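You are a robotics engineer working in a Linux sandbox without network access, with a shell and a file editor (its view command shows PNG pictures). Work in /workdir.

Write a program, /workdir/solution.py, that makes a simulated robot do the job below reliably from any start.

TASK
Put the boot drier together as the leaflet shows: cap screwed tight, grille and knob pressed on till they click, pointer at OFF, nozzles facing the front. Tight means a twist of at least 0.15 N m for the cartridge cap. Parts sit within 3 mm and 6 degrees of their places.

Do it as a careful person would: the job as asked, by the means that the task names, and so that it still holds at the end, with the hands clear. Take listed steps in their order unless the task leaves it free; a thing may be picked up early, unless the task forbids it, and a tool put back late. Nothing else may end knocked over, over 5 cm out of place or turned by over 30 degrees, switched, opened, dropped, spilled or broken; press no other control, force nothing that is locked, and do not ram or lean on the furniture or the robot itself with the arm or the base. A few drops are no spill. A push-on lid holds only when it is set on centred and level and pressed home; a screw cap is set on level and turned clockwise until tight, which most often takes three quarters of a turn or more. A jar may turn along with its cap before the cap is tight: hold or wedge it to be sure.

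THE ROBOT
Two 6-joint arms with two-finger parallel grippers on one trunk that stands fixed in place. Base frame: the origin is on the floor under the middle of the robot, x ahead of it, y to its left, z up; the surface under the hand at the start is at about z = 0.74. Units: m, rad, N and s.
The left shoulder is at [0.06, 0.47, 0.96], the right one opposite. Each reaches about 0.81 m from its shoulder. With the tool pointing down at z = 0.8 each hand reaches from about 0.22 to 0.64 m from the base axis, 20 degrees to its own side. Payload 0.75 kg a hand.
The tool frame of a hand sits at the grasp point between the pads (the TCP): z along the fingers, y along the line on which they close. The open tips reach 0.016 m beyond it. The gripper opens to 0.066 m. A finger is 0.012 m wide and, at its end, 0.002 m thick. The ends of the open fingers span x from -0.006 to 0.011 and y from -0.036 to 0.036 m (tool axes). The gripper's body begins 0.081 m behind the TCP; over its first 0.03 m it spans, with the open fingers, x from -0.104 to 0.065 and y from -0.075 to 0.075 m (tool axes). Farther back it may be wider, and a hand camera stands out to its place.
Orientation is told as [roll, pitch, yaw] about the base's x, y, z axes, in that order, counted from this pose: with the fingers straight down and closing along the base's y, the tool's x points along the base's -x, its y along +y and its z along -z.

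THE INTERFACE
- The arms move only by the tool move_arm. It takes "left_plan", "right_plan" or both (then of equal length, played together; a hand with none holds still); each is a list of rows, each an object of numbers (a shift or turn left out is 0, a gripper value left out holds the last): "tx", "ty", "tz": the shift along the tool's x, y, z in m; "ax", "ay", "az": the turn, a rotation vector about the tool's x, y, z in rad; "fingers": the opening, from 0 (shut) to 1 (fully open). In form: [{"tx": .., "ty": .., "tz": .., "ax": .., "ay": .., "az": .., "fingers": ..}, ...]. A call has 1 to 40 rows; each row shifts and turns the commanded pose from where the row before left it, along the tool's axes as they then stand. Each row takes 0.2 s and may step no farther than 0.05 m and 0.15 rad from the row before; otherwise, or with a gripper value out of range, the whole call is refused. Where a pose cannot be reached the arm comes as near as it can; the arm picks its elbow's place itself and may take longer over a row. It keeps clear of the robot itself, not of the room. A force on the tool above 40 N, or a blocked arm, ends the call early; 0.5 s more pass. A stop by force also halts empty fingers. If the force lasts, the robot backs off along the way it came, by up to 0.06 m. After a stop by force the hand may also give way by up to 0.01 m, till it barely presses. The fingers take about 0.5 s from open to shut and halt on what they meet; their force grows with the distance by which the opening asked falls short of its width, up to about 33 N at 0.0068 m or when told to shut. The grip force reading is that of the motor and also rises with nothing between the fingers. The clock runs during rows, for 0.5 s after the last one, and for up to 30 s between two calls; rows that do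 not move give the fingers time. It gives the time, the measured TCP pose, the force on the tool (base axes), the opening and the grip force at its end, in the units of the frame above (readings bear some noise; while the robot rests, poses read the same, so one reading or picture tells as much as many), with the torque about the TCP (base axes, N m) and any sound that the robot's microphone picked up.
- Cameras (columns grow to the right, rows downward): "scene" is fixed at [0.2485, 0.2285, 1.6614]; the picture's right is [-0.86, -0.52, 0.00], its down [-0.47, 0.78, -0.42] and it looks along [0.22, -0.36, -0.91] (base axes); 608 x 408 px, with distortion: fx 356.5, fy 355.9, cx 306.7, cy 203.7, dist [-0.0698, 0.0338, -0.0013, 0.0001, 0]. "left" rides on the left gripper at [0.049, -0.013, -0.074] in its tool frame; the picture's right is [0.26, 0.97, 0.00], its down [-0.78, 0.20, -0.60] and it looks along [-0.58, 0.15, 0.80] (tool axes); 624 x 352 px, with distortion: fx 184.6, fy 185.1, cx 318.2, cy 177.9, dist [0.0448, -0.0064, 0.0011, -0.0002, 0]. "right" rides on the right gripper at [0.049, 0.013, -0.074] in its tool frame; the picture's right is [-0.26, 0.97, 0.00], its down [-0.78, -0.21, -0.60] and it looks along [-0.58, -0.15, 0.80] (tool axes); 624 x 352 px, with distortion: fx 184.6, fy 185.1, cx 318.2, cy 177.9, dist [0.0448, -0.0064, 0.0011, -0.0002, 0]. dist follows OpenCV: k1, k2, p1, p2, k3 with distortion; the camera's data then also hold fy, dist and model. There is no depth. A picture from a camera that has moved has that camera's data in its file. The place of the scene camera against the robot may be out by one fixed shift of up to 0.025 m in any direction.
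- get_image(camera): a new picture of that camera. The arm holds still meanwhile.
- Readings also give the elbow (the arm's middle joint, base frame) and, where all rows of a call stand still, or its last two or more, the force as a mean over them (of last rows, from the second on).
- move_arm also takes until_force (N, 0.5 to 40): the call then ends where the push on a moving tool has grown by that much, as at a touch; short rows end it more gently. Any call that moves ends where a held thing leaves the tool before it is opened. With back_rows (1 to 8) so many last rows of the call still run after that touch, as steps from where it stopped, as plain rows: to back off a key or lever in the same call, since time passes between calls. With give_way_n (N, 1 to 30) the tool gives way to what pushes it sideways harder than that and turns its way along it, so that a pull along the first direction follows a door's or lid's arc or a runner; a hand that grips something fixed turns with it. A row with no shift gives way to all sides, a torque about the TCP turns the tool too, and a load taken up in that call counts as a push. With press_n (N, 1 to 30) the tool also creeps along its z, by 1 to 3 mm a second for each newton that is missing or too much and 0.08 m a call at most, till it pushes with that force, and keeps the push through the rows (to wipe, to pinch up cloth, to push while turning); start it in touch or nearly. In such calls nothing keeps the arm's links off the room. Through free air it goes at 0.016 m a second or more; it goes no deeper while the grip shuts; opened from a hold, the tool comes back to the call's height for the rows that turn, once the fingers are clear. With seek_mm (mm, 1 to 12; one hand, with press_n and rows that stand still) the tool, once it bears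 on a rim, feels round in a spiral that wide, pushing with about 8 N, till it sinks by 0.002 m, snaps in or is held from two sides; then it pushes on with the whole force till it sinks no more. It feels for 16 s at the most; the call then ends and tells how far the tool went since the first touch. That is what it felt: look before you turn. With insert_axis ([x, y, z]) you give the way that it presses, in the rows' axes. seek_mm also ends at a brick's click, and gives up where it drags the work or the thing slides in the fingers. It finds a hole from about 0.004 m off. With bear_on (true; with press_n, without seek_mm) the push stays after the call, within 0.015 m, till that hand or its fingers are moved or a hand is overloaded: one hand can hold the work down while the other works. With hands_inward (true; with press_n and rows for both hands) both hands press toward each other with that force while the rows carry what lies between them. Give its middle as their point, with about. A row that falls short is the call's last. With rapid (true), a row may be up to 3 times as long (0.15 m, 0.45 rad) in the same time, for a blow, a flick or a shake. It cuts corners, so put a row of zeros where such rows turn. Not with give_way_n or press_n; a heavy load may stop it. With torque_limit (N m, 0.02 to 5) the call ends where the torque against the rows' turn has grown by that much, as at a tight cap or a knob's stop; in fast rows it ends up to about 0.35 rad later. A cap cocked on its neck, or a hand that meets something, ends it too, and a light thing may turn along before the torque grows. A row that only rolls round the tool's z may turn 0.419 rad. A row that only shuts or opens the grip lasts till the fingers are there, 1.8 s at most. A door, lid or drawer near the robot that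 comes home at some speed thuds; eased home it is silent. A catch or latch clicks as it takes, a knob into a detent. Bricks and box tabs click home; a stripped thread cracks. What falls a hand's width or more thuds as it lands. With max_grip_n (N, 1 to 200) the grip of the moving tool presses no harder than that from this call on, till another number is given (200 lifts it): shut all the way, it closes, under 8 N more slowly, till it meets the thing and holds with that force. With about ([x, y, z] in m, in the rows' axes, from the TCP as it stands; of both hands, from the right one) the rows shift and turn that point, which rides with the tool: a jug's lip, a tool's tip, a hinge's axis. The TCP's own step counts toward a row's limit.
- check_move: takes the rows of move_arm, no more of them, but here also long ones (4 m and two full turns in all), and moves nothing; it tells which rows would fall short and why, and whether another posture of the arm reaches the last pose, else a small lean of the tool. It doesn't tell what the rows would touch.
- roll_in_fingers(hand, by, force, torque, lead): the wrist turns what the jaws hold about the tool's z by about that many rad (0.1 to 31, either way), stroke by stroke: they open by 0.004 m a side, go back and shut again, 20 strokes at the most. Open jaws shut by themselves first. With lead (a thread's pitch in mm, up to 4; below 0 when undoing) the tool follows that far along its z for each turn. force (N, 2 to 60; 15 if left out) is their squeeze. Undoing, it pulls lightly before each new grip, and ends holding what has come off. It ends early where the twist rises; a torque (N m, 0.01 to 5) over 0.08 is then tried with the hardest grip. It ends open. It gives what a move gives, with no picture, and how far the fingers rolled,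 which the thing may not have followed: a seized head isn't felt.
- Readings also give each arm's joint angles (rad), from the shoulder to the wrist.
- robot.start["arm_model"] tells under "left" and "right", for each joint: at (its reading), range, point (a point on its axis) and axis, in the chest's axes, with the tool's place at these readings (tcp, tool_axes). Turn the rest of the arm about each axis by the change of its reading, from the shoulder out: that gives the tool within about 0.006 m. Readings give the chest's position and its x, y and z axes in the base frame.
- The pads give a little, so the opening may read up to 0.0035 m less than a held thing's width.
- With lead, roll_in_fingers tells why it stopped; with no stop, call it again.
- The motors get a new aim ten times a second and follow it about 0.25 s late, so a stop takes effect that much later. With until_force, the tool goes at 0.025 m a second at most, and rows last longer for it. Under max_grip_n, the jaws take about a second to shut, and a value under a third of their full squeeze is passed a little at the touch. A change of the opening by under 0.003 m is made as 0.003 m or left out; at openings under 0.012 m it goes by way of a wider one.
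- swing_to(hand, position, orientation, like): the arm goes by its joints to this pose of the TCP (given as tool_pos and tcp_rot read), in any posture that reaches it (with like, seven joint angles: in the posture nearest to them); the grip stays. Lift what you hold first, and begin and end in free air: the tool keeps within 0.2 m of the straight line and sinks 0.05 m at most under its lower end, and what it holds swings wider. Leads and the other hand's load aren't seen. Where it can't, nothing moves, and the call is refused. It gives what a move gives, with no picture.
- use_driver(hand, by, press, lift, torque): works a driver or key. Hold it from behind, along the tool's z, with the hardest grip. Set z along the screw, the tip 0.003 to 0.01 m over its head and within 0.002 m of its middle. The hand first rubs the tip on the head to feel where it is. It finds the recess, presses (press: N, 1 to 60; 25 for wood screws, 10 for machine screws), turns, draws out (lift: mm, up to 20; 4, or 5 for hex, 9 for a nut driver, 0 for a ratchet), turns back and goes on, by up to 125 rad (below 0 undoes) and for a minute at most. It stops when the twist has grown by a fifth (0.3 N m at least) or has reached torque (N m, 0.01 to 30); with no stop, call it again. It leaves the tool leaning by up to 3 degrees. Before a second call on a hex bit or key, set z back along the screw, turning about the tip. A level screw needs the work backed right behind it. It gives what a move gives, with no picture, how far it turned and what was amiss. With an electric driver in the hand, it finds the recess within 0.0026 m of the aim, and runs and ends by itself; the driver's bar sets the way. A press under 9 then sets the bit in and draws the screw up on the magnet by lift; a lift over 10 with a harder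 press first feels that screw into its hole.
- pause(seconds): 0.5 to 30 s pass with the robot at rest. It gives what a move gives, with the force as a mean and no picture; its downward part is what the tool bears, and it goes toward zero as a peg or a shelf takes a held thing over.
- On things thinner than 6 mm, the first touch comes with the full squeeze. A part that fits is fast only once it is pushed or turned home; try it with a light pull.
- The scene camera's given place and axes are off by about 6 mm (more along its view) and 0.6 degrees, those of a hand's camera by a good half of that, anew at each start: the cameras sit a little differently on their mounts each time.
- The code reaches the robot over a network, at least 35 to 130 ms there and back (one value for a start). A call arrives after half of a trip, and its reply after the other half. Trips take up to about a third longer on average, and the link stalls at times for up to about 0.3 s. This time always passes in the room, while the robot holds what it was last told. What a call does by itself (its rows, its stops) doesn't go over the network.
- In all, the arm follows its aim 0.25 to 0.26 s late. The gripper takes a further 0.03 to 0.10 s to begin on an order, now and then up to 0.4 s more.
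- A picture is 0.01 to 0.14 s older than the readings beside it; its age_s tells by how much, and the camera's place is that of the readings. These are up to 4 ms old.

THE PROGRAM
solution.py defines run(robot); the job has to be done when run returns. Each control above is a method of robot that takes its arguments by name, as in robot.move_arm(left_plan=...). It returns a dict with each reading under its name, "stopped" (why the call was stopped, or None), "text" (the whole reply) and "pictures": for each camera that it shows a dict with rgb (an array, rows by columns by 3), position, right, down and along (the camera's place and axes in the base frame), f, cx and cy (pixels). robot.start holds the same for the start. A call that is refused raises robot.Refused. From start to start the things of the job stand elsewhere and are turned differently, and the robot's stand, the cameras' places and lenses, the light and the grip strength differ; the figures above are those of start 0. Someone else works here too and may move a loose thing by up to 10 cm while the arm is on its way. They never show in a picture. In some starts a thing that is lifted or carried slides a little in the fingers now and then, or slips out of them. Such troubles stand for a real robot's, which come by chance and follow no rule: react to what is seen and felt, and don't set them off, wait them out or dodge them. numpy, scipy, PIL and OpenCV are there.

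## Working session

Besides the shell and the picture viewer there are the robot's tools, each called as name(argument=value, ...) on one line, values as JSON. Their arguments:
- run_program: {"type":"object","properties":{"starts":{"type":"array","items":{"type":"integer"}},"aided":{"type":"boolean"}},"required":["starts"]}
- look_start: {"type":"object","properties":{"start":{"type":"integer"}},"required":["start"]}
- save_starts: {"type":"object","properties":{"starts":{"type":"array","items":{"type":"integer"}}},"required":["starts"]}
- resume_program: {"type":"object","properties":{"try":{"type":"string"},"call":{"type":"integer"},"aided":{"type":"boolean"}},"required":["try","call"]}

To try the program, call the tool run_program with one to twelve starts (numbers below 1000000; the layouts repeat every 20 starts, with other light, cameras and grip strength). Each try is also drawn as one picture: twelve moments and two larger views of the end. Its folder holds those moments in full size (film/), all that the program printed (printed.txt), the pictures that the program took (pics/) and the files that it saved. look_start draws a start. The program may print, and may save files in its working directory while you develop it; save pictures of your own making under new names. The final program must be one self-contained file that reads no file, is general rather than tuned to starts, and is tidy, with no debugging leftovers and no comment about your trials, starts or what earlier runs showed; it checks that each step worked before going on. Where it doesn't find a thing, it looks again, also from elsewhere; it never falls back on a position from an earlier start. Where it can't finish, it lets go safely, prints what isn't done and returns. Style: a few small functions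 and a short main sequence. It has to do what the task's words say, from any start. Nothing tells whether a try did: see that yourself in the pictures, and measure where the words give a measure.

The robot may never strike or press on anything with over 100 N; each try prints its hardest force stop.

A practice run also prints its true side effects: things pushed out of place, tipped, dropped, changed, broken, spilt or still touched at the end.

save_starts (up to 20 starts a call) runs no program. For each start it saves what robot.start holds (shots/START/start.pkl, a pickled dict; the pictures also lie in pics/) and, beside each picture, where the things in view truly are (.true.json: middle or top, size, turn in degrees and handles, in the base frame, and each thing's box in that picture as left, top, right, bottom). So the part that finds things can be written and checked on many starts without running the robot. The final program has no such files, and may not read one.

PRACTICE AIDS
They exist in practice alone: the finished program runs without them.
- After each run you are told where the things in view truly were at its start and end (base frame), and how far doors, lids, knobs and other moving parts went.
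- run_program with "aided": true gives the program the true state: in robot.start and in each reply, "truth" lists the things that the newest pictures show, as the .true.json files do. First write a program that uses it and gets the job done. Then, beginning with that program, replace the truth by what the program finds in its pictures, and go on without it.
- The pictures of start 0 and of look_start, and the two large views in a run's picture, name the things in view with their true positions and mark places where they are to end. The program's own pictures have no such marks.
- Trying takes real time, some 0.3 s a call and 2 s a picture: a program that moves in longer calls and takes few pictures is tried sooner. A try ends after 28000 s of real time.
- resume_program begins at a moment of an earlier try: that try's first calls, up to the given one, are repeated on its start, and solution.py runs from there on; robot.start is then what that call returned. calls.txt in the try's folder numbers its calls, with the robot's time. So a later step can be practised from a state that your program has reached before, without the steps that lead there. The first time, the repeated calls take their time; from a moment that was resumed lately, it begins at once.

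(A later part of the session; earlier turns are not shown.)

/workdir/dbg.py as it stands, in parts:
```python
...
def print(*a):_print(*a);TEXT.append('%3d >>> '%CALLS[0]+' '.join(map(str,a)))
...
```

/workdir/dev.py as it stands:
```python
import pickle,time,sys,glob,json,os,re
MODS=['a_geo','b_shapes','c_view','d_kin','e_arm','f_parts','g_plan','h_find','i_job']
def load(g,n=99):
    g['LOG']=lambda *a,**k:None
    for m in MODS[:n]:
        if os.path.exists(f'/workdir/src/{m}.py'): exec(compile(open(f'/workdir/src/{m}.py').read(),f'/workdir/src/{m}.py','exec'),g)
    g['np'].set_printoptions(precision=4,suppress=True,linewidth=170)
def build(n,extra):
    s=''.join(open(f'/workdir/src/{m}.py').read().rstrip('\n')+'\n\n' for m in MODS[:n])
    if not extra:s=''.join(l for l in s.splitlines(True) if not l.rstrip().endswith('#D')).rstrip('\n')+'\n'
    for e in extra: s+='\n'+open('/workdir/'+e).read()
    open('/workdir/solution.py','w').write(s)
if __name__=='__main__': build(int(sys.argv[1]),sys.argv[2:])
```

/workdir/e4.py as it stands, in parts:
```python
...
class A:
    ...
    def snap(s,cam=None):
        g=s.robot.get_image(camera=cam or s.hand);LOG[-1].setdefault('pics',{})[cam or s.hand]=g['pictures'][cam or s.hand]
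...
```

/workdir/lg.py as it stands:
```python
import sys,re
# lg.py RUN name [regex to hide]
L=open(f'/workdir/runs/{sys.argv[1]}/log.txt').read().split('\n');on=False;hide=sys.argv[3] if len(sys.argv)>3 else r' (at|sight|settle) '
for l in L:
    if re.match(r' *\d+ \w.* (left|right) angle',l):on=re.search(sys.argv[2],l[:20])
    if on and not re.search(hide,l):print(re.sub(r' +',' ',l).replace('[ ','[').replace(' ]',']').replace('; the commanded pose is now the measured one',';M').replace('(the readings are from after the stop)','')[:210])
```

run_program(starts=[162,163,164,165,166,167,168,169,179,181])

```text
start 162: the program ran to its end; ended at 890 s after 425 calls; force stops 0; side effects: none; picture: runs/031_start162/film.png
truly, at the start (base frame, m): boot drier base middle [0.362, -0.018, 0.775], turned -90.0 degrees; pleated air filter middle [0.501, 0.029, 0.75], turned -121.0 degrees; scent cartridge middle [0.489, 0.247, 0.765], turned 166.0 degrees; drip catcher middle [0.318, -0.225, 0.749], turned -92.0 degrees; air duct middle [0.509, 0.148, 0.819], turned -87.0 degrees; shoe nozzle middle [0.428, 0.176, 0.774], turned -116.0 degrees; air duct middle [0.478, -0.326, 0.819], turned 53.0 degrees; shoe nozzle middle [0.394, -0.248, 0.774], turned -75.0 degrees; duct brace middle [0.235, 0.035, 0.747], turned -93.0 degrees; filter grille middle [0.325, 0.205, 0.747], turned -99.0 degrees; cartridge cap middle [0.4, 0.243, 0.753], turned -90.0 degrees; timer knob middle [0.203, -0.23, 0.75], turned 74.0 degrees; suede eraser middle [0.472, -0.415, 0.748], turned -90.0 degrees; spare laces middle [0.395, -0.415, 0.748], turned -90.0 degrees; suede brush middle [0.318, -0.415, 0.749], turned -90.0 degrees; leaflet middle [0.634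, -0.035, 0.88], turned -90.0 degrees
truly, at the end (base frame, m): boot drier base middle [0.363, -0.018, 0.775], turned -90.0 degrees; pleated air filter middle [0.403, -0.018, 0.799], turned -90.0 degrees; drip catcher middle [0.323, -0.018, 0.802], turned 90.0 degrees; air duct middle [0.403, 0.062, 0.853], turned -90.0 degrees; shoe nozzle middle [0.4, 0.062, 0.947], turned -90.0 degrees; air duct middle [0.403, -0.098, 0.853], turned 90.0 degrees; shoe nozzle middle [0.401, -0.098, 0.947], turned -90.0 degrees; duct brace middle [0.403, -0.017, 0.906], turned -90.0 degrees; filter grille middle [0.403, -0.018, 0.808], turned 89.0 degrees; cartridge cap middle [0.323, 0.079, 0.814], turned 17.0 degrees; timer knob middle [0.319, -0.115, 0.811], turned -90.0 degrees; tongue of the washed left trainer middle [0.362, 0.452, 0.828], turned to -0.0 degrees (shut 0.0, open 50.0); green lace strap middle [0.245, 0.337, 0.757], turned -90.0 degrees; white lace strap middle [0.285, 0.337, 0.757], turned -90.0 degrees; red polish tin middle [0.235, -0.415, 0.748], turned -90.0 degrees; washed left trainer middle [0.36, 0.454, 0.801], turned 90.0 degrees
truly, parts that move: brown box left back ear turns from 90 (shut) to 0 (open) degrees: 0 at the start, 0 to 0 on the way, 0 at the end; tongue of the washed left trainer turns from 0 (shut) to 50 (open) degrees: -0 at the start, -0 to -0 on the way, -0 at the end; brown box left front ear turns from 90 (shut) to 0 (open) degrees: -0 at the start, -0 to -0 on the way, -0 at the end
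Trying again: the grille doesn't sit right for pressing
calls 422 real 859 s cpu 89 MB 298
The boot drier is put together.

start 163: the program ran to its end; ended at 729 s after 368 calls; force stops 0; side effects: none; picture: runs/031_start163/film.png
truly, at the start (base frame, m): boot drier base middle [0.428, 0.002, 0.775], turned -90.0 degrees; pleated air filter middle [0.259, 0.228, 0.75], turned -76.0 degrees; scent cartridge middle [0.258, 0.311, 0.765], turned 112.0 degrees; drip catcher middle [0.367, -0.223, 0.749], turned -84.0 degrees; air duct middle [0.561, 0.059, 0.819], turned 94.0 degrees; shoe nozzle middle [0.513, 0.197, 0.774], turned -104.0 degrees; air duct middle [0.553, -0.045, 0.819], turned 15.0 degrees; shoe nozzle middle [0.448, -0.201, 0.774], turned 70.0 degrees; duct brace middle [0.293, 0.028, 0.747], turned -96.0 degrees; filter grille middle [0.357, 0.196, 0.747], turned -103.0 degrees; cartridge cap middle [0.393, 0.279, 0.753], turned -100.0 degrees; timer knob middle [0.267, -0.201, 0.75], turned -153.0 degrees; suede brush middle [0.368, -0.365, 0.749], turned -90.0 degrees; spare laces middle [0.445, -0.365, 0.748], turned -90.0 degrees; red polish tin middle [0.285, -0.365, 0.748], turned -90.0 degrees; suede eraser middle [0.522, -0.365, 0.748], turned -90.0 degrees
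truly, at the end (base frame, m): boot drier base middle [0.427, 0.002, 0.775], turned -90.0 degrees; pleated air filter middle [0.467, 0.002, 0.799], turned 90.0 degrees; drip catcher middle [0.386, 0.001, 0.802], turned -90.0 degrees; air duct middle [0.467, 0.082, 0.853], turned 90.0 degrees; shoe nozzle middle [0.465, 0.082, 0.947], turned -90.0 degrees; air duct middle [0.467, -0.078, 0.853], turned 90.0 degrees; shoe nozzle middle [0.465, -0.078, 0.947], turned -90.0 degrees; duct brace middle [0.467, 0.002, 0.906], turned -90.0 degrees; filter grille middle [0.467, 0.002, 0.808], turned 91.0 degrees; cartridge cap middle [0.387, 0.099, 0.814], turned 146.0 degrees; timer knob middle [0.383, -0.095, 0.811], turned -90.0 degrees; tongue of the washed left trainer middle [0.412, 0.502, 0.828], turned to -0.0 degrees (shut 0.0, open 50.0); green lace strap middle [0.295, 0.387, 0.757], turned -90.0 degrees; white lace strap middle [0.335, 0.387, 0.757], turned -90.0 degrees; red polish tin middle [0.285, -0.365, 0.748], turned -90.0 degrees; red lace strap middle [0.375, 0.387, 0.757], turned -90.0 degrees
truly, parts that move: tongue of the washed left trainer turns from 0 (shut) to 50 (open) degrees: -0 at the start, -0 to -0 on the way, -0 at the end; brown box left front ear turns from 90 (shut) to 0 (open) degrees: -0 at the start, -0 to -0 on the way, -0 at the end
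calls 365 real 660 s cpu 79 MB 301
The boot drier is put together.

start 164: the program ran to its end; ended at 872 s after 438 calls; force stops 1, the hardest at 40 N; side effects: none; picture: runs/031_start164/film.png
truly, at the start (base frame, m): boot drier base middle [0.415, 0.015, 0.775], turned -90.0 degrees; pleated air filter middle [0.552, 0.066, 0.75], turned 164.0 degrees; scent cartridge middle [0.289, 0.215, 0.765], turned -141.0 degrees; drip catcher middle [0.37, -0.237, 0.749], turned -71.0 degrees; air duct middle [0.55, 0.242, 0.819], turned -83.0 degrees; shoe nozzle middle [0.473, 0.215, 0.774], turned 166.0 degrees; air duct middle [0.518, -0.25, 0.819], turned 171.0 degrees; shoe nozzle middle [0.525, -0.167, 0.774], turned 148.0 degrees; duct brace middle [0.264, 0.034, 0.747], turned -86.0 degrees; filter grille middle [0.37, 0.253, 0.747], turned -100.0 degrees; cartridge cap middle [0.458, 0.295, 0.753], turned -92.0 degrees; timer knob middle [0.269, -0.192, 0.75], turned -173.0 degrees; white lace strap middle [0.335, 0.387, 0.757], turned -90.0 degrees; red lace strap middle [0.375, 0.387, 0.757], turned -90.0 degrees; green lace strap middle [0.295, 0.387, 0.757], turned -90.0 degrees; blue lace strap middle [0.415, 0.387, 0.757], turned -90.0 degrees
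truly, at the end (base frame, m): boot drier base middle [0.415, 0.015, 0.775], turned -90.0 degrees; pleated air filter middle [0.455, 0.016, 0.799], turned 90.0 degrees; drip catcher middle [0.375, 0.016, 0.802], turned 90.0 degrees; air duct middle [0.455, 0.095, 0.853], turned -90.0 degrees; shoe nozzle middle [0.452, 0.095, 0.947], turned -90.0 degrees; air duct middle [0.455, -0.065, 0.853], turned -90.0 degrees; shoe nozzle middle [0.453, -0.065, 0.947], turned -90.0 degrees; duct brace middle [0.455, 0.015, 0.906], turned 90.0 degrees; filter grille middle [0.455, 0.016, 0.808], turned 90.0 degrees; cartridge cap middle [0.375, 0.112, 0.814], turned 91.0 degrees; timer knob middle [0.371, -0.082, 0.811], turned -90.0 degrees; tongue of the washed left trainer middle [0.412, 0.502, 0.828], turned to -0.0 degrees (shut 0.0, open 50.0); green lace strap middle [0.295, 0.387, 0.757], turned -90.0 degrees; white lace strap middle [0.335, 0.387, 0.757], turned -90.0 degrees; red polish tin middle [0.285, -0.365, 0.748], turned -90.0 degrees; red lace strap middle [0.375, 0.387, 0.757], turned -90.0 degrees
truly, parts that move: tongue of the washed left trainer turns from 0 (shut) to 50 (open) degrees: -0 at the start, -0 to -0 on the way, -0 at the end; brown box left front ear turns from 90 (shut) to 0 (open) degrees: -0 at the start, -0 to -0 on the way, -0 at the end; brown box left back ear turns from 90 (shut) to 0 (open) degrees: 0 at the start, 0 to 0 on the way, 0 at the end; brown box left lid wing turns from 90 (shut) to 0 (open) degrees: 0 at the start, 0 to 0 on the way, 0 at the end
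Trying again: the knob doesn't sit right for pressing
calls 435 real 778 s cpu 84 MB 306
The boot drier is put together.

start 165: the program ran to its end; ended at 631 s after 353 calls; force stops 0; side effects: none; picture: runs/031_start165/film.png
truly, at the start (base frame, m): boot drier base middle [0.412, -0.001, 0.775], turned -87.0 degrees; pleated air filter middle [0.295, 0.224, 0.75], turned -82.0 degrees; scent cartridge middle [0.228, 0.195, 0.765], turned 17.0 degrees; drip catcher middle [0.364, -0.233, 0.749], turned -90.0 degrees; air duct middle [0.557, -0.121, 0.819], turned -175.0 degrees; shoe nozzle middle [0.45, 0.216, 0.774], turned -85.0 degrees; air duct middle [0.547, 0.106, 0.819], turned 97.0 degrees; shoe nozzle middle [0.443, -0.196, 0.774], turned -67.0 degrees; duct brace middle [0.277, 0.041, 0.747], turned -94.0 degrees; filter grille middle [0.375, 0.231, 0.747], turned -83.0 degrees; cartridge cap middle [0.465, 0.29, 0.753], turned -81.0 degrees; timer knob middle [0.292, -0.21, 0.75], turned -157.0 degrees; suede brush middle [0.368, -0.365, 0.749], turned -90.0 degrees; red polish tin middle [0.285, -0.365, 0.748], turned -90.0 degrees; spare laces middle [0.445, -0.365, 0.748], turned -90.0 degrees; leaflet middle [0.687, -0.008, 0.88], turned -89.0 degrees
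truly, at the end (base frame, m): boot drier base middle [0.412, 0.0, 0.775], turned -87.0 degrees; pleated air filter middle [0.452, 0.001, 0.799], turned 93.0 degrees; drip catcher middle [0.371, -0.002, 0.802], turned -87.0 degrees; air duct middle [0.456, -0.079, 0.853], turned -87.0 degrees; shoe nozzle middle [0.445, 0.082, 0.947], turned -87.0 degrees; air duct middle [0.448, 0.081, 0.853], turned 93.0 degrees; shoe nozzle middle [0.454, -0.079, 0.947], turned -87.0 degrees; duct brace middle [0.452, 0.001, 0.906], turned 93.0 degrees; filter grille middle [0.451, 0.002, 0.808], turned -88.0 degrees; cartridge cap middle [0.366, 0.094, 0.814], turned -77.0 degrees; timer knob middle [0.373, -0.1, 0.811], turned -87.0 degrees; tongue of the washed left trainer middle [0.411, 0.502, 0.828], turned to -0.0 degrees (shut 0.0, open 50.0); green lace strap middle [0.295, 0.387, 0.757], turned -90.0 degrees; white lace strap middle [0.335, 0.387, 0.757], turned -90.0 degrees; red polish tin middle [0.285, -0.365, 0.748], turned -90.0 degrees; brown box left front ear middle [0.311, -0.467, 0.741], turned to -0.0 degrees (shut 90.0, open 0.0)
truly, parts that move: tongue of the washed left trainer turns from 0 (shut) to 50 (open) degrees: -0 at the start, -0 to -0 on the way, -0 at the end; brown box left back ear turns from 90 (shut) to 0 (open) degrees: 0 at the start, 0 to 0 on the way, 0 at the end; brown box left side turns from 90 (shut) to 0 (open) degrees: 0 at the start, 0 to 0 on the way, 0 at the end; brown box inner wall turns from 90 (shut) to 0 (open) degrees: 0 at the start, 0 to 0 on the way, 0 at the end; brown box left front ear turns from 90 (shut) to 0 (open) degrees: -0 at the start, -0 to -0 on the way, -0 at the end
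Trying again: the shoe nozzle is no longer where it was
calls 350 real 589 s cpu 67 MB 300
The boot drier is put together.

start 166: the program ran to its end; ended at 1521 s after 405 calls; force stops 0; side effects: none; picture: runs/031_start166/film.png
truly, at the start (base frame, m): boot drier base middle [0.368, 0.021, 0.775], turned -88.0 degrees; pleated air filter middle [0.214, 0.171, 0.75], turned -77.0 degrees; scent cartridge middle [0.504, 0.062, 0.765], turned 41.0 degrees; drip catcher middle [0.339, -0.225, 0.749], turned -89.0 degrees; air duct middle [0.303, 0.299, 0.819], turned 75.0 degrees; shoe nozzle middle [0.466, 0.21, 0.774], turned 174.0 degrees; air duct middle [0.507, -0.099, 0.819], turned 77.0 degrees; shoe nozzle middle [0.425, -0.199, 0.774], turned 53.0 degrees; duct brace middle [0.214, -0.007, 0.747], turned -95.0 degrees; filter grille middle [0.325, 0.211, 0.747], turned -175.0 degrees; cartridge cap middle [0.379, 0.289, 0.753], turned 11.0 degrees; timer knob middle [0.264, -0.157, 0.75], turned 84.0 degrees; leaflet middle [0.634, 0.015, 0.88], turned -90.0 degrees; red lace strap middle [0.325, 0.387, 0.757], turned -90.0 degrees; blue lace strap middle [0.365, 0.387, 0.757], turned -90.0 degrees; white lace strap middle [0.285, 0.387, 0.757], turned -90.0 degrees
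truly, at the end (base frame, m): boot drier base middle [0.367, 0.021, 0.775], turned -88.0 degrees; pleated air filter middle [0.407, 0.022, 0.799], turned 92.0 degrees; drip catcher middle [0.328, 0.02, 0.802], turned -88.0 degrees; air duct middle [0.486, 0.159, 0.794], turned -71.0 degrees; shoe nozzle middle [0.463, 0.214, 0.774], turned 176.0 degrees; air duct middle [0.507, -0.099, 0.819], turned 77.0 degrees; shoe nozzle middle [0.425, -0.199, 0.774], turned 53.0 degrees; duct brace middle [0.214, -0.007, 0.747], turned -95.0 degrees; filter grille middle [0.407, 0.023, 0.808], turned -88.0 degrees; cartridge cap middle [0.323, 0.116, 0.814], turned -22.0 degrees; timer knob middle [0.328, -0.078, 0.811], turned -89.0 degrees; tongue of the washed left trainer middle [0.362, 0.502, 0.828], turned to -0.0 degrees (shut 0.0, open 50.0); green lace strap middle [0.245, 0.387, 0.757], turned -90.0 degrees; white lace strap middle [0.285, 0.387, 0.757], turned -90.0 degrees; red lace strap middle [0.325, 0.387, 0.757], turned -90.0 degrees; red polish tin middle [0.235, -0.365, 0.748], turned -90.0 degrees
truly, parts that move: tongue of the washed left trainer turns from 0 (shut) to 50 (open) degrees: -0 at the start, -0 to -0 on the way, -0 at the end; brown box left back ear turns from 90 (shut) to 0 (open) degrees: 0 at the start, 0 to 0 on the way, 0 at the end; brown box left side turns from 90 (shut) to 0 (open) degrees: 0 at the start, 0 to 0 on the way, 0 at the end; brown box left front ear turns from 90 (shut) to 0 (open) degrees: -0 at the start, -0 to -0 on the way, -0 at the end; brown box left lid wing turns from 90 (shut) to 0 (open) degrees: 0 at the start, 0 to 0 on the way, 0 at the end
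Trying again: the air duct is not in the fingers
Stopped: the air duct is not to be found
calls 404 real 1787 s cpu 834 MB 391
Not done: air duct, air duct, brace, shoe nozzle, shoe nozzle

start 167: the program ran to its end; ended at 875 s after 448 calls; force stops 0; side effects: none; picture: runs/031_start167/film.png
truly, at the start (base frame, m): boot drier base middle [0.464, -0.068, 0.775], turned -91.0 degrees; pleated air filter middle [0.32, 0.122, 0.75], turned -87.0 degrees; scent cartridge middle [0.558, 0.134, 0.765], turned 87.0 degrees; drip catcher middle [0.408, -0.304, 0.749], turned -97.0 degrees; air duct middle [0.601, 0.04, 0.819], turned 72.0 degrees; shoe nozzle middle [0.497, 0.113, 0.774], turned -111.0 degrees; air duct middle [0.589, -0.344, 0.819], turned 115.0 degrees; shoe nozzle middle [0.497, -0.312, 0.774], turned -56.0 degrees; duct brace middle [0.313, -0.115, 0.747], turned -82.0 degrees; filter grille middle [0.405, 0.137, 0.747], turned -106.0 degrees; cartridge cap middle [0.487, 0.189, 0.753], turned -77.0 degrees; timer knob middle [0.324, -0.289, 0.75], turned -137.0 degrees; green lace strap middle [0.345, 0.287, 0.757], turned -90.0 degrees; white lace strap middle [0.385, 0.287, 0.757], turned -90.0 degrees; red lace strap middle [0.425, 0.287, 0.757], turned -90.0 degrees; blue lace strap middle [0.465, 0.287, 0.757], turned -90.0 degrees
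truly, at the end (base frame, m): boot drier base middle [0.465, -0.069, 0.775], turned -91.0 degrees; pleated air filter middle [0.505, -0.069, 0.799], turned -91.0 degrees; drip catcher middle [0.425, -0.068, 0.802], turned -91.0 degrees; air duct middle [0.507, 0.01, 0.853], turned 89.0 degrees; shoe nozzle middle [0.505, 0.01, 0.947], turned -91.0 degrees; air duct middle [0.505, -0.149, 0.853], turned -91.0 degrees; shoe nozzle middle [0.502, -0.149, 0.947], turned -91.0 degrees; duct brace middle [0.506, -0.069, 0.906], turned 89.0 degrees; filter grille middle [0.505, -0.07, 0.808], turned -91.0 degrees; cartridge cap middle [0.427, 0.029, 0.814], turned -129.0 degrees; timer knob middle [0.42, -0.165, 0.811], turned -91.0 degrees; tongue of the washed left trainer middle [0.462, 0.402, 0.828], turned to -0.0 degrees (shut 0.0, open 50.0); red polish tin middle [0.335, -0.465, 0.748], turned -90.0 degrees; green lace strap middle [0.345, 0.287, 0.757], turned -90.0 degrees; white lace strap middle [0.385, 0.287, 0.757], turned -90.0 degrees; suede brush middle [0.418, -0.465, 0.749], turned -90.0 degrees
truly, parts that move: tongue of the washed left trainer turns from 0 (shut) to 50 (open) degrees: -0 at the start, -0 to -0 on the way, -0 at the end; brown box left side turns from 90 (shut) to 0 (open) degrees: 0 at the start, 0 to 0 on the way, 0 at the end; brown box left back ear turns from 90 (shut) to 0 (open) degrees: 0 at the start, 0 to 0 on the way, 0 at the end; brown box left lid wing turns from 90 (shut) to 0 (open) degrees: 0 at the start, 0 to 0 on the way, 0 at the end
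Trying again: the knob doesn't sit right for pressing
calls 445 real 807 s cpu 92 MB 302
The boot drier is put together.

start 168: the program ran to its end; ended at 745 s after 379 calls; force stops 0; side effects: none; picture: runs/031_start168/film.png
truly, at the start (base frame, m): boot drier base middle [0.365, -0.035, 0.775], turned -90.0 degrees; pleated air filter middle [0.209, 0.204, 0.75], turned -101.0 degrees; scent cartridge middle [0.545, 0.235, 0.765], turned 107.0 degrees; drip catcher middle [0.322, -0.239, 0.749], turned 130.0 degrees; air duct middle [0.503, -0.08, 0.819], turned 164.0 degrees; shoe nozzle middle [0.466, 0.153, 0.774], turned 92.0 degrees; air duct middle [0.495, -0.206, 0.819], turned -166.0 degrees; shoe nozzle middle [0.421, -0.256, 0.774], turned -22.0 degrees; duct brace middle [0.207, -0.059, 0.747], turned -91.0 degrees; filter grille middle [0.325, 0.194, 0.747], turned -90.0 degrees; cartridge cap middle [0.409, 0.235, 0.753], turned -76.0 degrees; timer knob middle [0.203, -0.258, 0.75], turned -133.0 degrees; blue lace strap middle [0.365, 0.337, 0.757], turned -90.0 degrees; red lace strap middle [0.325, 0.337, 0.757], turned -90.0 degrees; leaflet middle [0.641, -0.134, 0.88], turned -90.0 degrees; yellow lace strap middle [0.405, 0.337, 0.757], turned -90.0 degrees
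truly, at the end (base frame, m): boot drier base middle [0.365, -0.034, 0.775], turned -90.0 degrees; pleated air filter middle [0.405, -0.034, 0.799], turned 90.0 degrees; drip catcher middle [0.325, -0.034, 0.802], turned 90.0 degrees; air duct middle [0.405, 0.046, 0.853], turned -90.0 degrees; shoe nozzle middle [0.402, 0.046, 0.947], turned -90.0 degrees; air duct middle [0.404, -0.115, 0.853], turned -90.0 degrees; shoe nozzle middle [0.402, -0.114, 0.947], turned -90.0 degrees; duct brace middle [0.404, -0.035, 0.906], turned 90.0 degrees; filter grille middle [0.405, -0.034, 0.808], turned 90.0 degrees; cartridge cap middle [0.325, 0.063, 0.814], turned -73.0 degrees; timer knob middle [0.321, -0.131, 0.811], turned -91.0 degrees; tongue of the washed left trainer middle [0.362, 0.452, 0.828], turned to -0.0 degrees (shut 0.0, open 50.0); green lace strap middle [0.245, 0.337, 0.757], turned -90.0 degrees; white lace strap middle [0.285, 0.337, 0.757], turned -90.0 degrees; red polish tin middle [0.235, -0.415, 0.748], turned -90.0 degrees; red lace strap middle [0.325, 0.337, 0.757], turned -90.0 degrees
truly, parts that move: tongue of the washed left trainer turns from 0 (shut) to 50 (open) degrees: -0 at the start, -0 to -0 on the way, -0 at the end; brown box left front ear turns from 90 (shut) to 0 (open) degrees: -0 at the start, -0 to -0 on the way, -0 at the end; brown box left back ear turns from 90 (shut) to 0 (open) degrees: 0 at the start, 0 to 0 on the way, 0 at the end
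calls 376 real 688 s cpu 71 MB 302
The boot drier is put together.

start 169: the program ran to its end; ended at 727 s after 377 calls; force stops 0; side effects: none; picture: runs/031_start169/film.png
truly, at the start (base frame, m): boot drier base middle [0.462, 0.07, 0.775], turned -91.0 degrees; pleated air filter middle [0.336, 0.29, 0.75], turned -90.0 degrees; scent cartridge middle [0.588, 0.16, 0.765], turned -48.0 degrees; drip catcher middle [0.4, -0.22, 0.749], turned -16.0 degrees; air duct middle [0.596, 0.028, 0.819], turned 120.0 degrees; shoe nozzle middle [0.511, 0.272, 0.774], turned -130.0 degrees; air duct middle [0.562, -0.243, 0.819], turned -3.0 degrees; shoe nozzle middle [0.516, -0.115, 0.774], turned -51.0 degrees; duct brace middle [0.326, 0.04, 0.747], turned -84.0 degrees; filter grille middle [0.404, 0.279, 0.747], turned -96.0 degrees; cartridge cap middle [0.5, 0.343, 0.753], turned -90.0 degrees; timer knob middle [0.431, -0.127, 0.75], turned -43.0 degrees; red polish tin middle [0.335, -0.315, 0.748], turned -90.0 degrees; suede brush middle [0.418, -0.315, 0.749], turned -90.0 degrees; spare laces middle [0.495, -0.315, 0.748], turned -90.0 degrees; brown box left front ear middle [0.36, -0.417, 0.741], turned to -0.0 degrees (shut 90.0, open 0.0)
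truly, at the end (base frame, m): boot drier base middle [0.462, 0.069, 0.775], turned -91.0 degrees; pleated air filter middle [0.502, 0.069, 0.799], turned 90.0 degrees; drip catcher middle [0.421, 0.069, 0.802], turned 89.0 degrees; air duct middle [0.502, 0.148, 0.853], turned 90.0 degrees; shoe nozzle middle [0.5, 0.149, 0.947], turned -91.0 degrees; air duct middle [0.501, -0.012, 0.853], turned -90.0 degrees; shoe nozzle middle [0.498, -0.012, 0.947], turned -89.0 degrees; duct brace middle [0.501, 0.068, 0.906], turned -90.0 degrees; filter grille middle [0.502, 0.068, 0.808], turned 90.0 degrees; cartridge cap middle [0.423, 0.166, 0.814], turned -71.0 degrees; timer knob middle [0.417, -0.028, 0.811], turned -89.0 degrees; green lace strap middle [0.345, 0.437, 0.757], turned -90.0 degrees; tongue of the washed left trainer middle [0.462, 0.552, 0.828], turned to -0.0 degrees (shut 0.0, open 50.0); white lace strap middle [0.385, 0.437, 0.757], turned -90.0 degrees; red lace strap middle [0.425, 0.437, 0.757], turned -90.0 degrees; brown box left front ear middle [0.36, -0.417, 0.741], turned to -0.0 degrees (shut 90.0, open 0.0)
truly, parts that move: brown box left front ear turns from 90 (shut) to 0 (open) degrees: -0 at the start, -0 to -0 on the way, -0 at the end; tongue of the washed left trainer turns from 0 (shut) to 50 (open) degrees: -0 at the start, -0 to -0 on the way, -0 at the end; brown box inner wall turns from 90 (shut) to 0 (open) degrees: 0 at the start, 0 to 0 on the way, 0 at the end; brown box left side turns from 90 (shut) to 0 (open) degrees: 0 at the start, 0 to 0 on the way, 0 at the end; brown box left back ear turns from 90 (shut) to 0 (open) degrees: 0 at the start, 0 to 0 on the way, 0 at the end
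calls 374 real 704 s cpu 79 MB 296
The boot drier is put together.

start 179: the program ran to its end; ended at 829 s after 445 calls; force stops 1, the hardest at 40 N; side effects: none; picture: runs/031_start179/film.png
truly, at the start (base frame, m): boot drier base middle [0.475, -0.017, 0.775], turned -88.0 degrees; pleated air filter middle [0.298, 0.165, 0.75], turned -92.0 degrees; scent cartridge middle [0.593, 0.029, 0.765], turned 117.0 degrees; drip catcher middle [0.471, -0.3, 0.749], turned 174.0 degrees; air duct middle [0.623, 0.239, 0.819], turned 4.0 degrees; shoe nozzle middle [0.527, 0.172, 0.774], turned -162.0 degrees; air duct middle [0.598, -0.221, 0.819], turned -154.0 degrees; shoe nozzle middle [0.503, -0.212, 0.774], turned -66.0 degrees; duct brace middle [0.326, -0.009, 0.747], turned -85.0 degrees; filter grille middle [0.418, 0.17, 0.747], turned -87.0 degrees; cartridge cap middle [0.456, 0.249, 0.753], turned 55.0 degrees; timer knob middle [0.32, -0.224, 0.75], turned -138.0 degrees; suede brush middle [0.418, -0.415, 0.749], turned -90.0 degrees; red polish tin middle [0.335, -0.415, 0.748], turned -90.0 degrees; spare laces middle [0.495, -0.415, 0.748], turned -90.0 degrees; green lace strap middle [0.345, 0.337, 0.757], turned -90.0 degrees
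truly, at the end (base frame, m): boot drier base middle [0.475, -0.016, 0.775], turned -88.0 degrees; pleated air filter middle [0.516, -0.015, 0.799], turned -88.0 degrees; drip catcher middle [0.435, -0.018, 0.802], turned 92.0 degrees; air duct middle [0.513, 0.065, 0.853], turned -88.0 degrees; shoe nozzle middle [0.51, 0.065, 0.947], turned -88.0 degrees; air duct middle [0.519, -0.095, 0.853], turned -88.0 degrees; shoe nozzle middle [0.516, -0.095, 0.947], turned -88.0 degrees; duct brace middle [0.516, -0.014, 0.906], turned 92.0 degrees; filter grille middle [0.515, -0.015, 0.808], turned -88.0 degrees; cartridge cap middle [0.432, 0.079, 0.814], turned 45.0 degrees; timer knob middle [0.435, -0.115, 0.811], turned -87.0 degrees; tongue of the washed left trainer middle [0.462, 0.452, 0.828], turned to -0.0 degrees (shut 0.0, open 50.0); red polish tin middle [0.335, -0.415, 0.748], turned -90.0 degrees; green lace strap middle [0.345, 0.337, 0.757], turned -90.0 degrees; white lace strap middle [0.385, 0.337, 0.757], turned -90.0 degrees; brown box left front ear middle [0.36, -0.517, 0.741], turned to -0.0 degrees (shut 90.0, open 0.0)
truly, parts that move: tongue of the washed left trainer turns from 0 (shut) to 50 (open) degrees: -0 at the start, -0 to -0 on the way, -0 at the end; brown box left front ear turns from 90 (shut) to 0 (open) degrees: -0 at the start, -0 to -0 on the way, -0 at the end
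Trying again: the grille doesn't click
calls 442 real 743 s cpu 78 MB 308
The boot drier is put together.

start 181: the program ran to its end; ended at 753 s after 393 calls; force stops 0; side effects: none; picture: runs/031_start181/film.png
truly, at the start (base frame, m): boot drier base middle [0.37, 0.054, 0.775], turned -89.0 degrees; pleated air filter middle [0.234, 0.344, 0.75], turned 92.0 degrees; scent cartridge middle [0.544, 0.34, 0.765], turned -81.0 degrees; drip catcher middle [0.331, -0.175, 0.749], turned 108.0 degrees; air duct middle [0.337, 0.347, 0.819], turned -177.0 degrees; shoe nozzle middle [0.394, 0.246, 0.774], turned 135.0 degrees; air duct middle [0.508, -0.201, 0.819], turned -139.0 degrees; shoe nozzle middle [0.414, -0.163, 0.774], turned -84.0 degrees; duct brace middle [0.237, 0.164, 0.747], turned -87.0 degrees; filter grille middle [0.309, 0.254, 0.747], turned -76.0 degrees; cartridge cap middle [0.446, 0.335, 0.753], turned 159.0 degrees; timer knob middle [0.219, -0.152, 0.75], turned -174.0 degrees; spare laces middle [0.395, -0.315, 0.748], turned -90.0 degrees; suede brush middle [0.318, -0.315, 0.749], turned -90.0 degrees; suede eraser middle [0.472, -0.315, 0.748], turned -90.0 degrees; red polish tin middle [0.235, -0.315, 0.748], turned -90.0 degrees
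truly, at the end (base frame, m): boot drier base middle [0.37, 0.054, 0.775], turned -89.0 degrees; pleated air filter middle [0.41, 0.054, 0.799], turned -89.0 degrees; drip catcher middle [0.33, 0.054, 0.802], turned -89.0 degrees; air duct middle [0.409, 0.134, 0.853], turned 91.0 degrees; shoe nozzle middle [0.407, 0.135, 0.947], turned -90.0 degrees; air duct middle [0.411, -0.026, 0.853], turned -89.0 degrees; shoe nozzle middle [0.408, -0.025, 0.947], turned -89.0 degrees; duct brace middle [0.409, 0.055, 0.906], turned 91.0 degrees; filter grille middle [0.41, 0.055, 0.808], turned 91.0 degrees; cartridge cap middle [0.328, 0.151, 0.814], turned 150.0 degrees; timer knob middle [0.327, -0.044, 0.811], turned -87.0 degrees; tongue of the washed left trainer middle [0.362, 0.552, 0.828], turned to -0.0 degrees (shut 0.0, open 50.0); green lace strap middle [0.245, 0.437, 0.757], turned -90.0 degrees; white lace strap middle [0.285, 0.437, 0.757], turned -90.0 degrees; red lace strap middle [0.325, 0.437, 0.757], turned -90.0 degrees; brown box left front ear middle [0.26, -0.417, 0.741], turned to -0.0 degrees (shut 90.0, open 0.0)
truly, parts that move: tongue of the washed left trainer turns from 0 (shut) to 50 (open) degrees: -0 at the start, -0 to -0 on the way, -0 at the end; brown box left front ear turns from 90 (shut) to 0 (open) degrees: -0 at the start, -0 to -0 on the way, -0 at the end; brown box wall top turns from 90 (shut) to 0 (open) degrees: -0 at the start, -0 to -0 on the way, -0 at the end; brown box left back ear turns from 90 (shut) to 0 (open) degrees: 0 at the start, 0 to 0 on the way, 0 at the end; brown box left lid wing turns from 90 (shut) to 0 (open) degrees: 0 at the start, 0 to 0 on the way, 0 at the end
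calls 390 real 713 s cpu 87 MB 300
The boot drier is put together.
```

```bash
cd /workdir; python3 lg.py 031_start166 'air duct' 'settle|arrive' | head -24; python3 - <<'E'
import cv2,glob,numpy as np
F=sorted(glob.glob('/workdir/runs/031_start166/film/*.png'));print(F,cv2.imread(F[0]).shape)
E
```

```text
243 air duct left angle 0 w 28 h 140 aside 0 ahead 0 lean 0 open 43 cost 0.0 to [-80. 40.1 34. 0.]
247 sight 0.72 235 [0.2 -0.5 1.2 -0.1 0. 0.2] #52
248 at 52 [0.1 1. -1.2]
249 sight 0.69 288 [-0.3 -0.2 0.7 -0.2 -0. 0.1] #53
250 at 34 [1.6 -1.3 0.1]
251 sight 0.76 316 [-0.3 -0.2 0.5 -0.1 0. -0.3] #54
252 at 16 [-1.7 -0. 1.2]
253 sight 0.76 360 [0.4 -0.1 -0.1 -0.1 -0. 0.2] #55
254 at 0 [0.7 1.3 0.3]
255 shut 27.0 of 27.5
257 [move_arm] stopped in row 30 (left hand): the held thing left the tool;M
257 >>> Trying again: the air duct is not in the fingers
265 find air duct 0.47 [30.2 50.2 88.3 70.3 -73.7 -65.3 -0.1] [22 22 27 46 31 34 39] #56
268 find air duct 0.42 [6.2 -42.5 77.4 67.8 -69. -70. 0.] [22 23 25 41 34 33 39] #57
271 find air duct 0.39 [258. 214.2 28.8 108.7 37.9 -105.8 -0.] [21 23 25 38 34 32 39] #58
274 find air duct 0.39 [258. 214.2 28.8 108.7 37.9 -105.8 -0.] [24 23 25 38 34 32 39] #59
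277 find air duct 0.39 [258. 214.2 28.8 108.7 37.9 -105.8 -0.] [24 22 24 35 34 32 39] #60
280 find air duct 0.38 [25.7 49.9 82.9 69.6 -71.6 -66.6 -0.] [26 22 24 37 34 28 31] #61
283 find air duct 0.37 [6.5 -42.3 78.6 68.8 -69.3 -69.7 0.] [24 22 23 36 31 28 31] #62
286 find air duct 0.37 [6.5 -42.3 78.6 68.8 -69.3 -69.7 0.] [25 22 22 36 29 27 25] #63
290 find air duct 0.37 [6.5 -42.3 78.6 68.8 -69.3 -69.7 0.] [26 22 22 36 29 27 25] #64
293 find air duct 0.37 [6.5 -42.3 78.6 68.8 -69.3 -69.7 0.] [25 22 22 36 29 27 25] #65
296 find air duct 0.37 [6.5 -42.3 78.6 68.8 -69.3 -69.7 0.] [25 22 22 36 29 27 25] #66
299 find air duct 0.37 [6.5 -42.3 78.6 68.8 -69.3 -69.7 0.] [25 22 22 36 29 27 25] #67
['/workdir/runs/031_start166/film/00_0s.png', '/workdir/runs/031_start166/film/01_42s.png', '/workdir/runs/031_start166/film/02_88s.png', '/workdir/runs/031_start166/film/03_153s.png', '/workdir/runs/031_start166/film/04_218s.png', '/workdir/runs/031_start166/film/05_308s.png', '/workdir/runs/031_start166/film/06_428s.png', '/workdir/runs/031_start166/film/07_627s.png', '/workdir/runs/031_start166/film/08_859s.png', '/workdir/runs/031_start166/film/09_1097s.png', '/workdir/runs/031_start166/film/10_1317s.png', '/workdir/runs/031_start166/film/11_1521s.png'] (400, 640, 3)
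```

View /workdir/runs/031_start166/film.png

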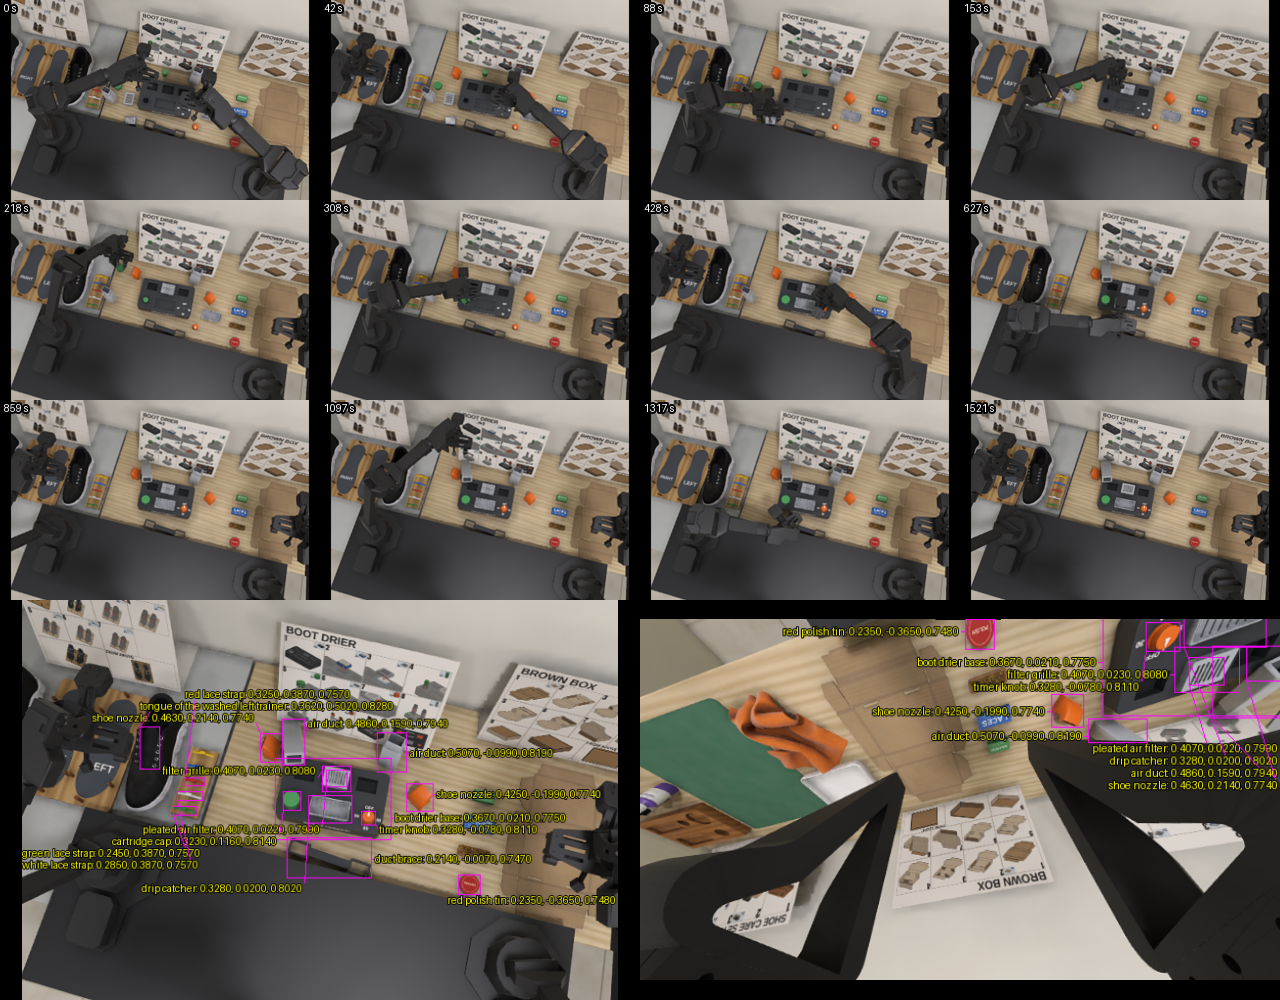

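```bash
cd /workdir && for f in $(grep -l "not in the fingers" runs/*/printed.txt | grep -v "029_\|030_"); do d=$(dirname $f); echo "== $d: $(tail -1 $f)"; grep -B3 -A1 "not in the fingers" $d/log.txt | sed 's/  */ /g' | cut -c1-150; done; python3 - <<'E'
from dev import *
load(globals(),9)
V=pickle.load(open('runs/031_start166/views.pkl','rb'))
out=[np.asarray(d['pic']['rgb']) for d in V[:4]]
cv2.imwrite('v/a.png',np.vstack([np.hstack(out[i:i+2]) for i in range(0,len(out),2)])[...,::-1])
S=pickle.load(open('runs/031_start166/snap.pkl','rb'));print([p['lost_at'] for p in S[V[0]['call']]['parts']])
E
```

```text
== runs/019_start78: The boot drier is put together.
302 at 0 [-1. 0.9 0.1]
303 shut 4.4 of 5.0
305 [move_arm] stopped in row 5 (left hand): the held thing left the tool; the commanded pose is now the measured one
305 >>> Trying again: the brace is not in the fingers
310 find brace 0.70 [ 13.5 -154.2 0.3 177.4]
== runs/020_start71: The boot drier is put together.
168 at 0 [-0.8 0. 0.7]
169 shut 48.6 of 50.0
171 [move_arm] stopped in row 11 (right hand): the held thing left the tool; the commanded pose is now the measured one
171 >>> Trying again: the drip catcher is not in the fingers
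175 find drip catcher 0.67 [208.3 -9.7 -0.3 154.7]
== runs/024_start112: The boot drier is put together.
296 at 0 [ 0.5 -0.9 0.4]
297 shut 4.2 of 5.0
299 [move_arm] stopped in row 5 (left hand): the held thing left the tool; the commanded pose is now the measured one
299 >>> Trying again: the brace is not in the fingers
304 find brace 0.62 [ 40.6 -151. 0.5 2.2]
== runs/025_start120: Not done: drip catcher, knob, air duct, air duct, brace, shoe nozzle, shoe nozzle
242 at 0 [ 2. -0.6 -1.2]
243 shut 48.9 of 50.0
245 [move_arm] stopped in row 12 (right hand): the held thing left the tool; the commanded pose is now the measured one
245 >>> Trying again: the drip catcher is not in the fingers
249 find drip catcher 0.27 [135.7 174.2 -0.3 173.4]
== runs/025_start127: The boot drier is put together.
290 at 0 [ 1.2 -0.6 0.4]
291 shut 35.2 of 36.0
293 [move_arm] stopped in row 10 (right hand): the held thing left the tool; the commanded pose is now the measured one
293 >>> Trying again: the air duct is not in the fingers
299 find air duct 0.67 [211.7 106.7 0.9 137.7]
== runs/031_start166: Not done: air duct, air duct, brace, shoe nozzle, shoe nozzle
255 shut 27.0 of 27.5
257 [move_arm] stopped in row 30 (left hand): the held thing left the tool; the commanded pose is now the measured one
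257 arrive [2.5 0.9 9. ]
257 >>> Trying again: the air duct is not in the fingers
260 arrive [ 0.9 -0.5 7. ]
[None, None, None, None, None, None, None, array([-0.0757,  0.0421,  0.094 ]), None, None, None]
```

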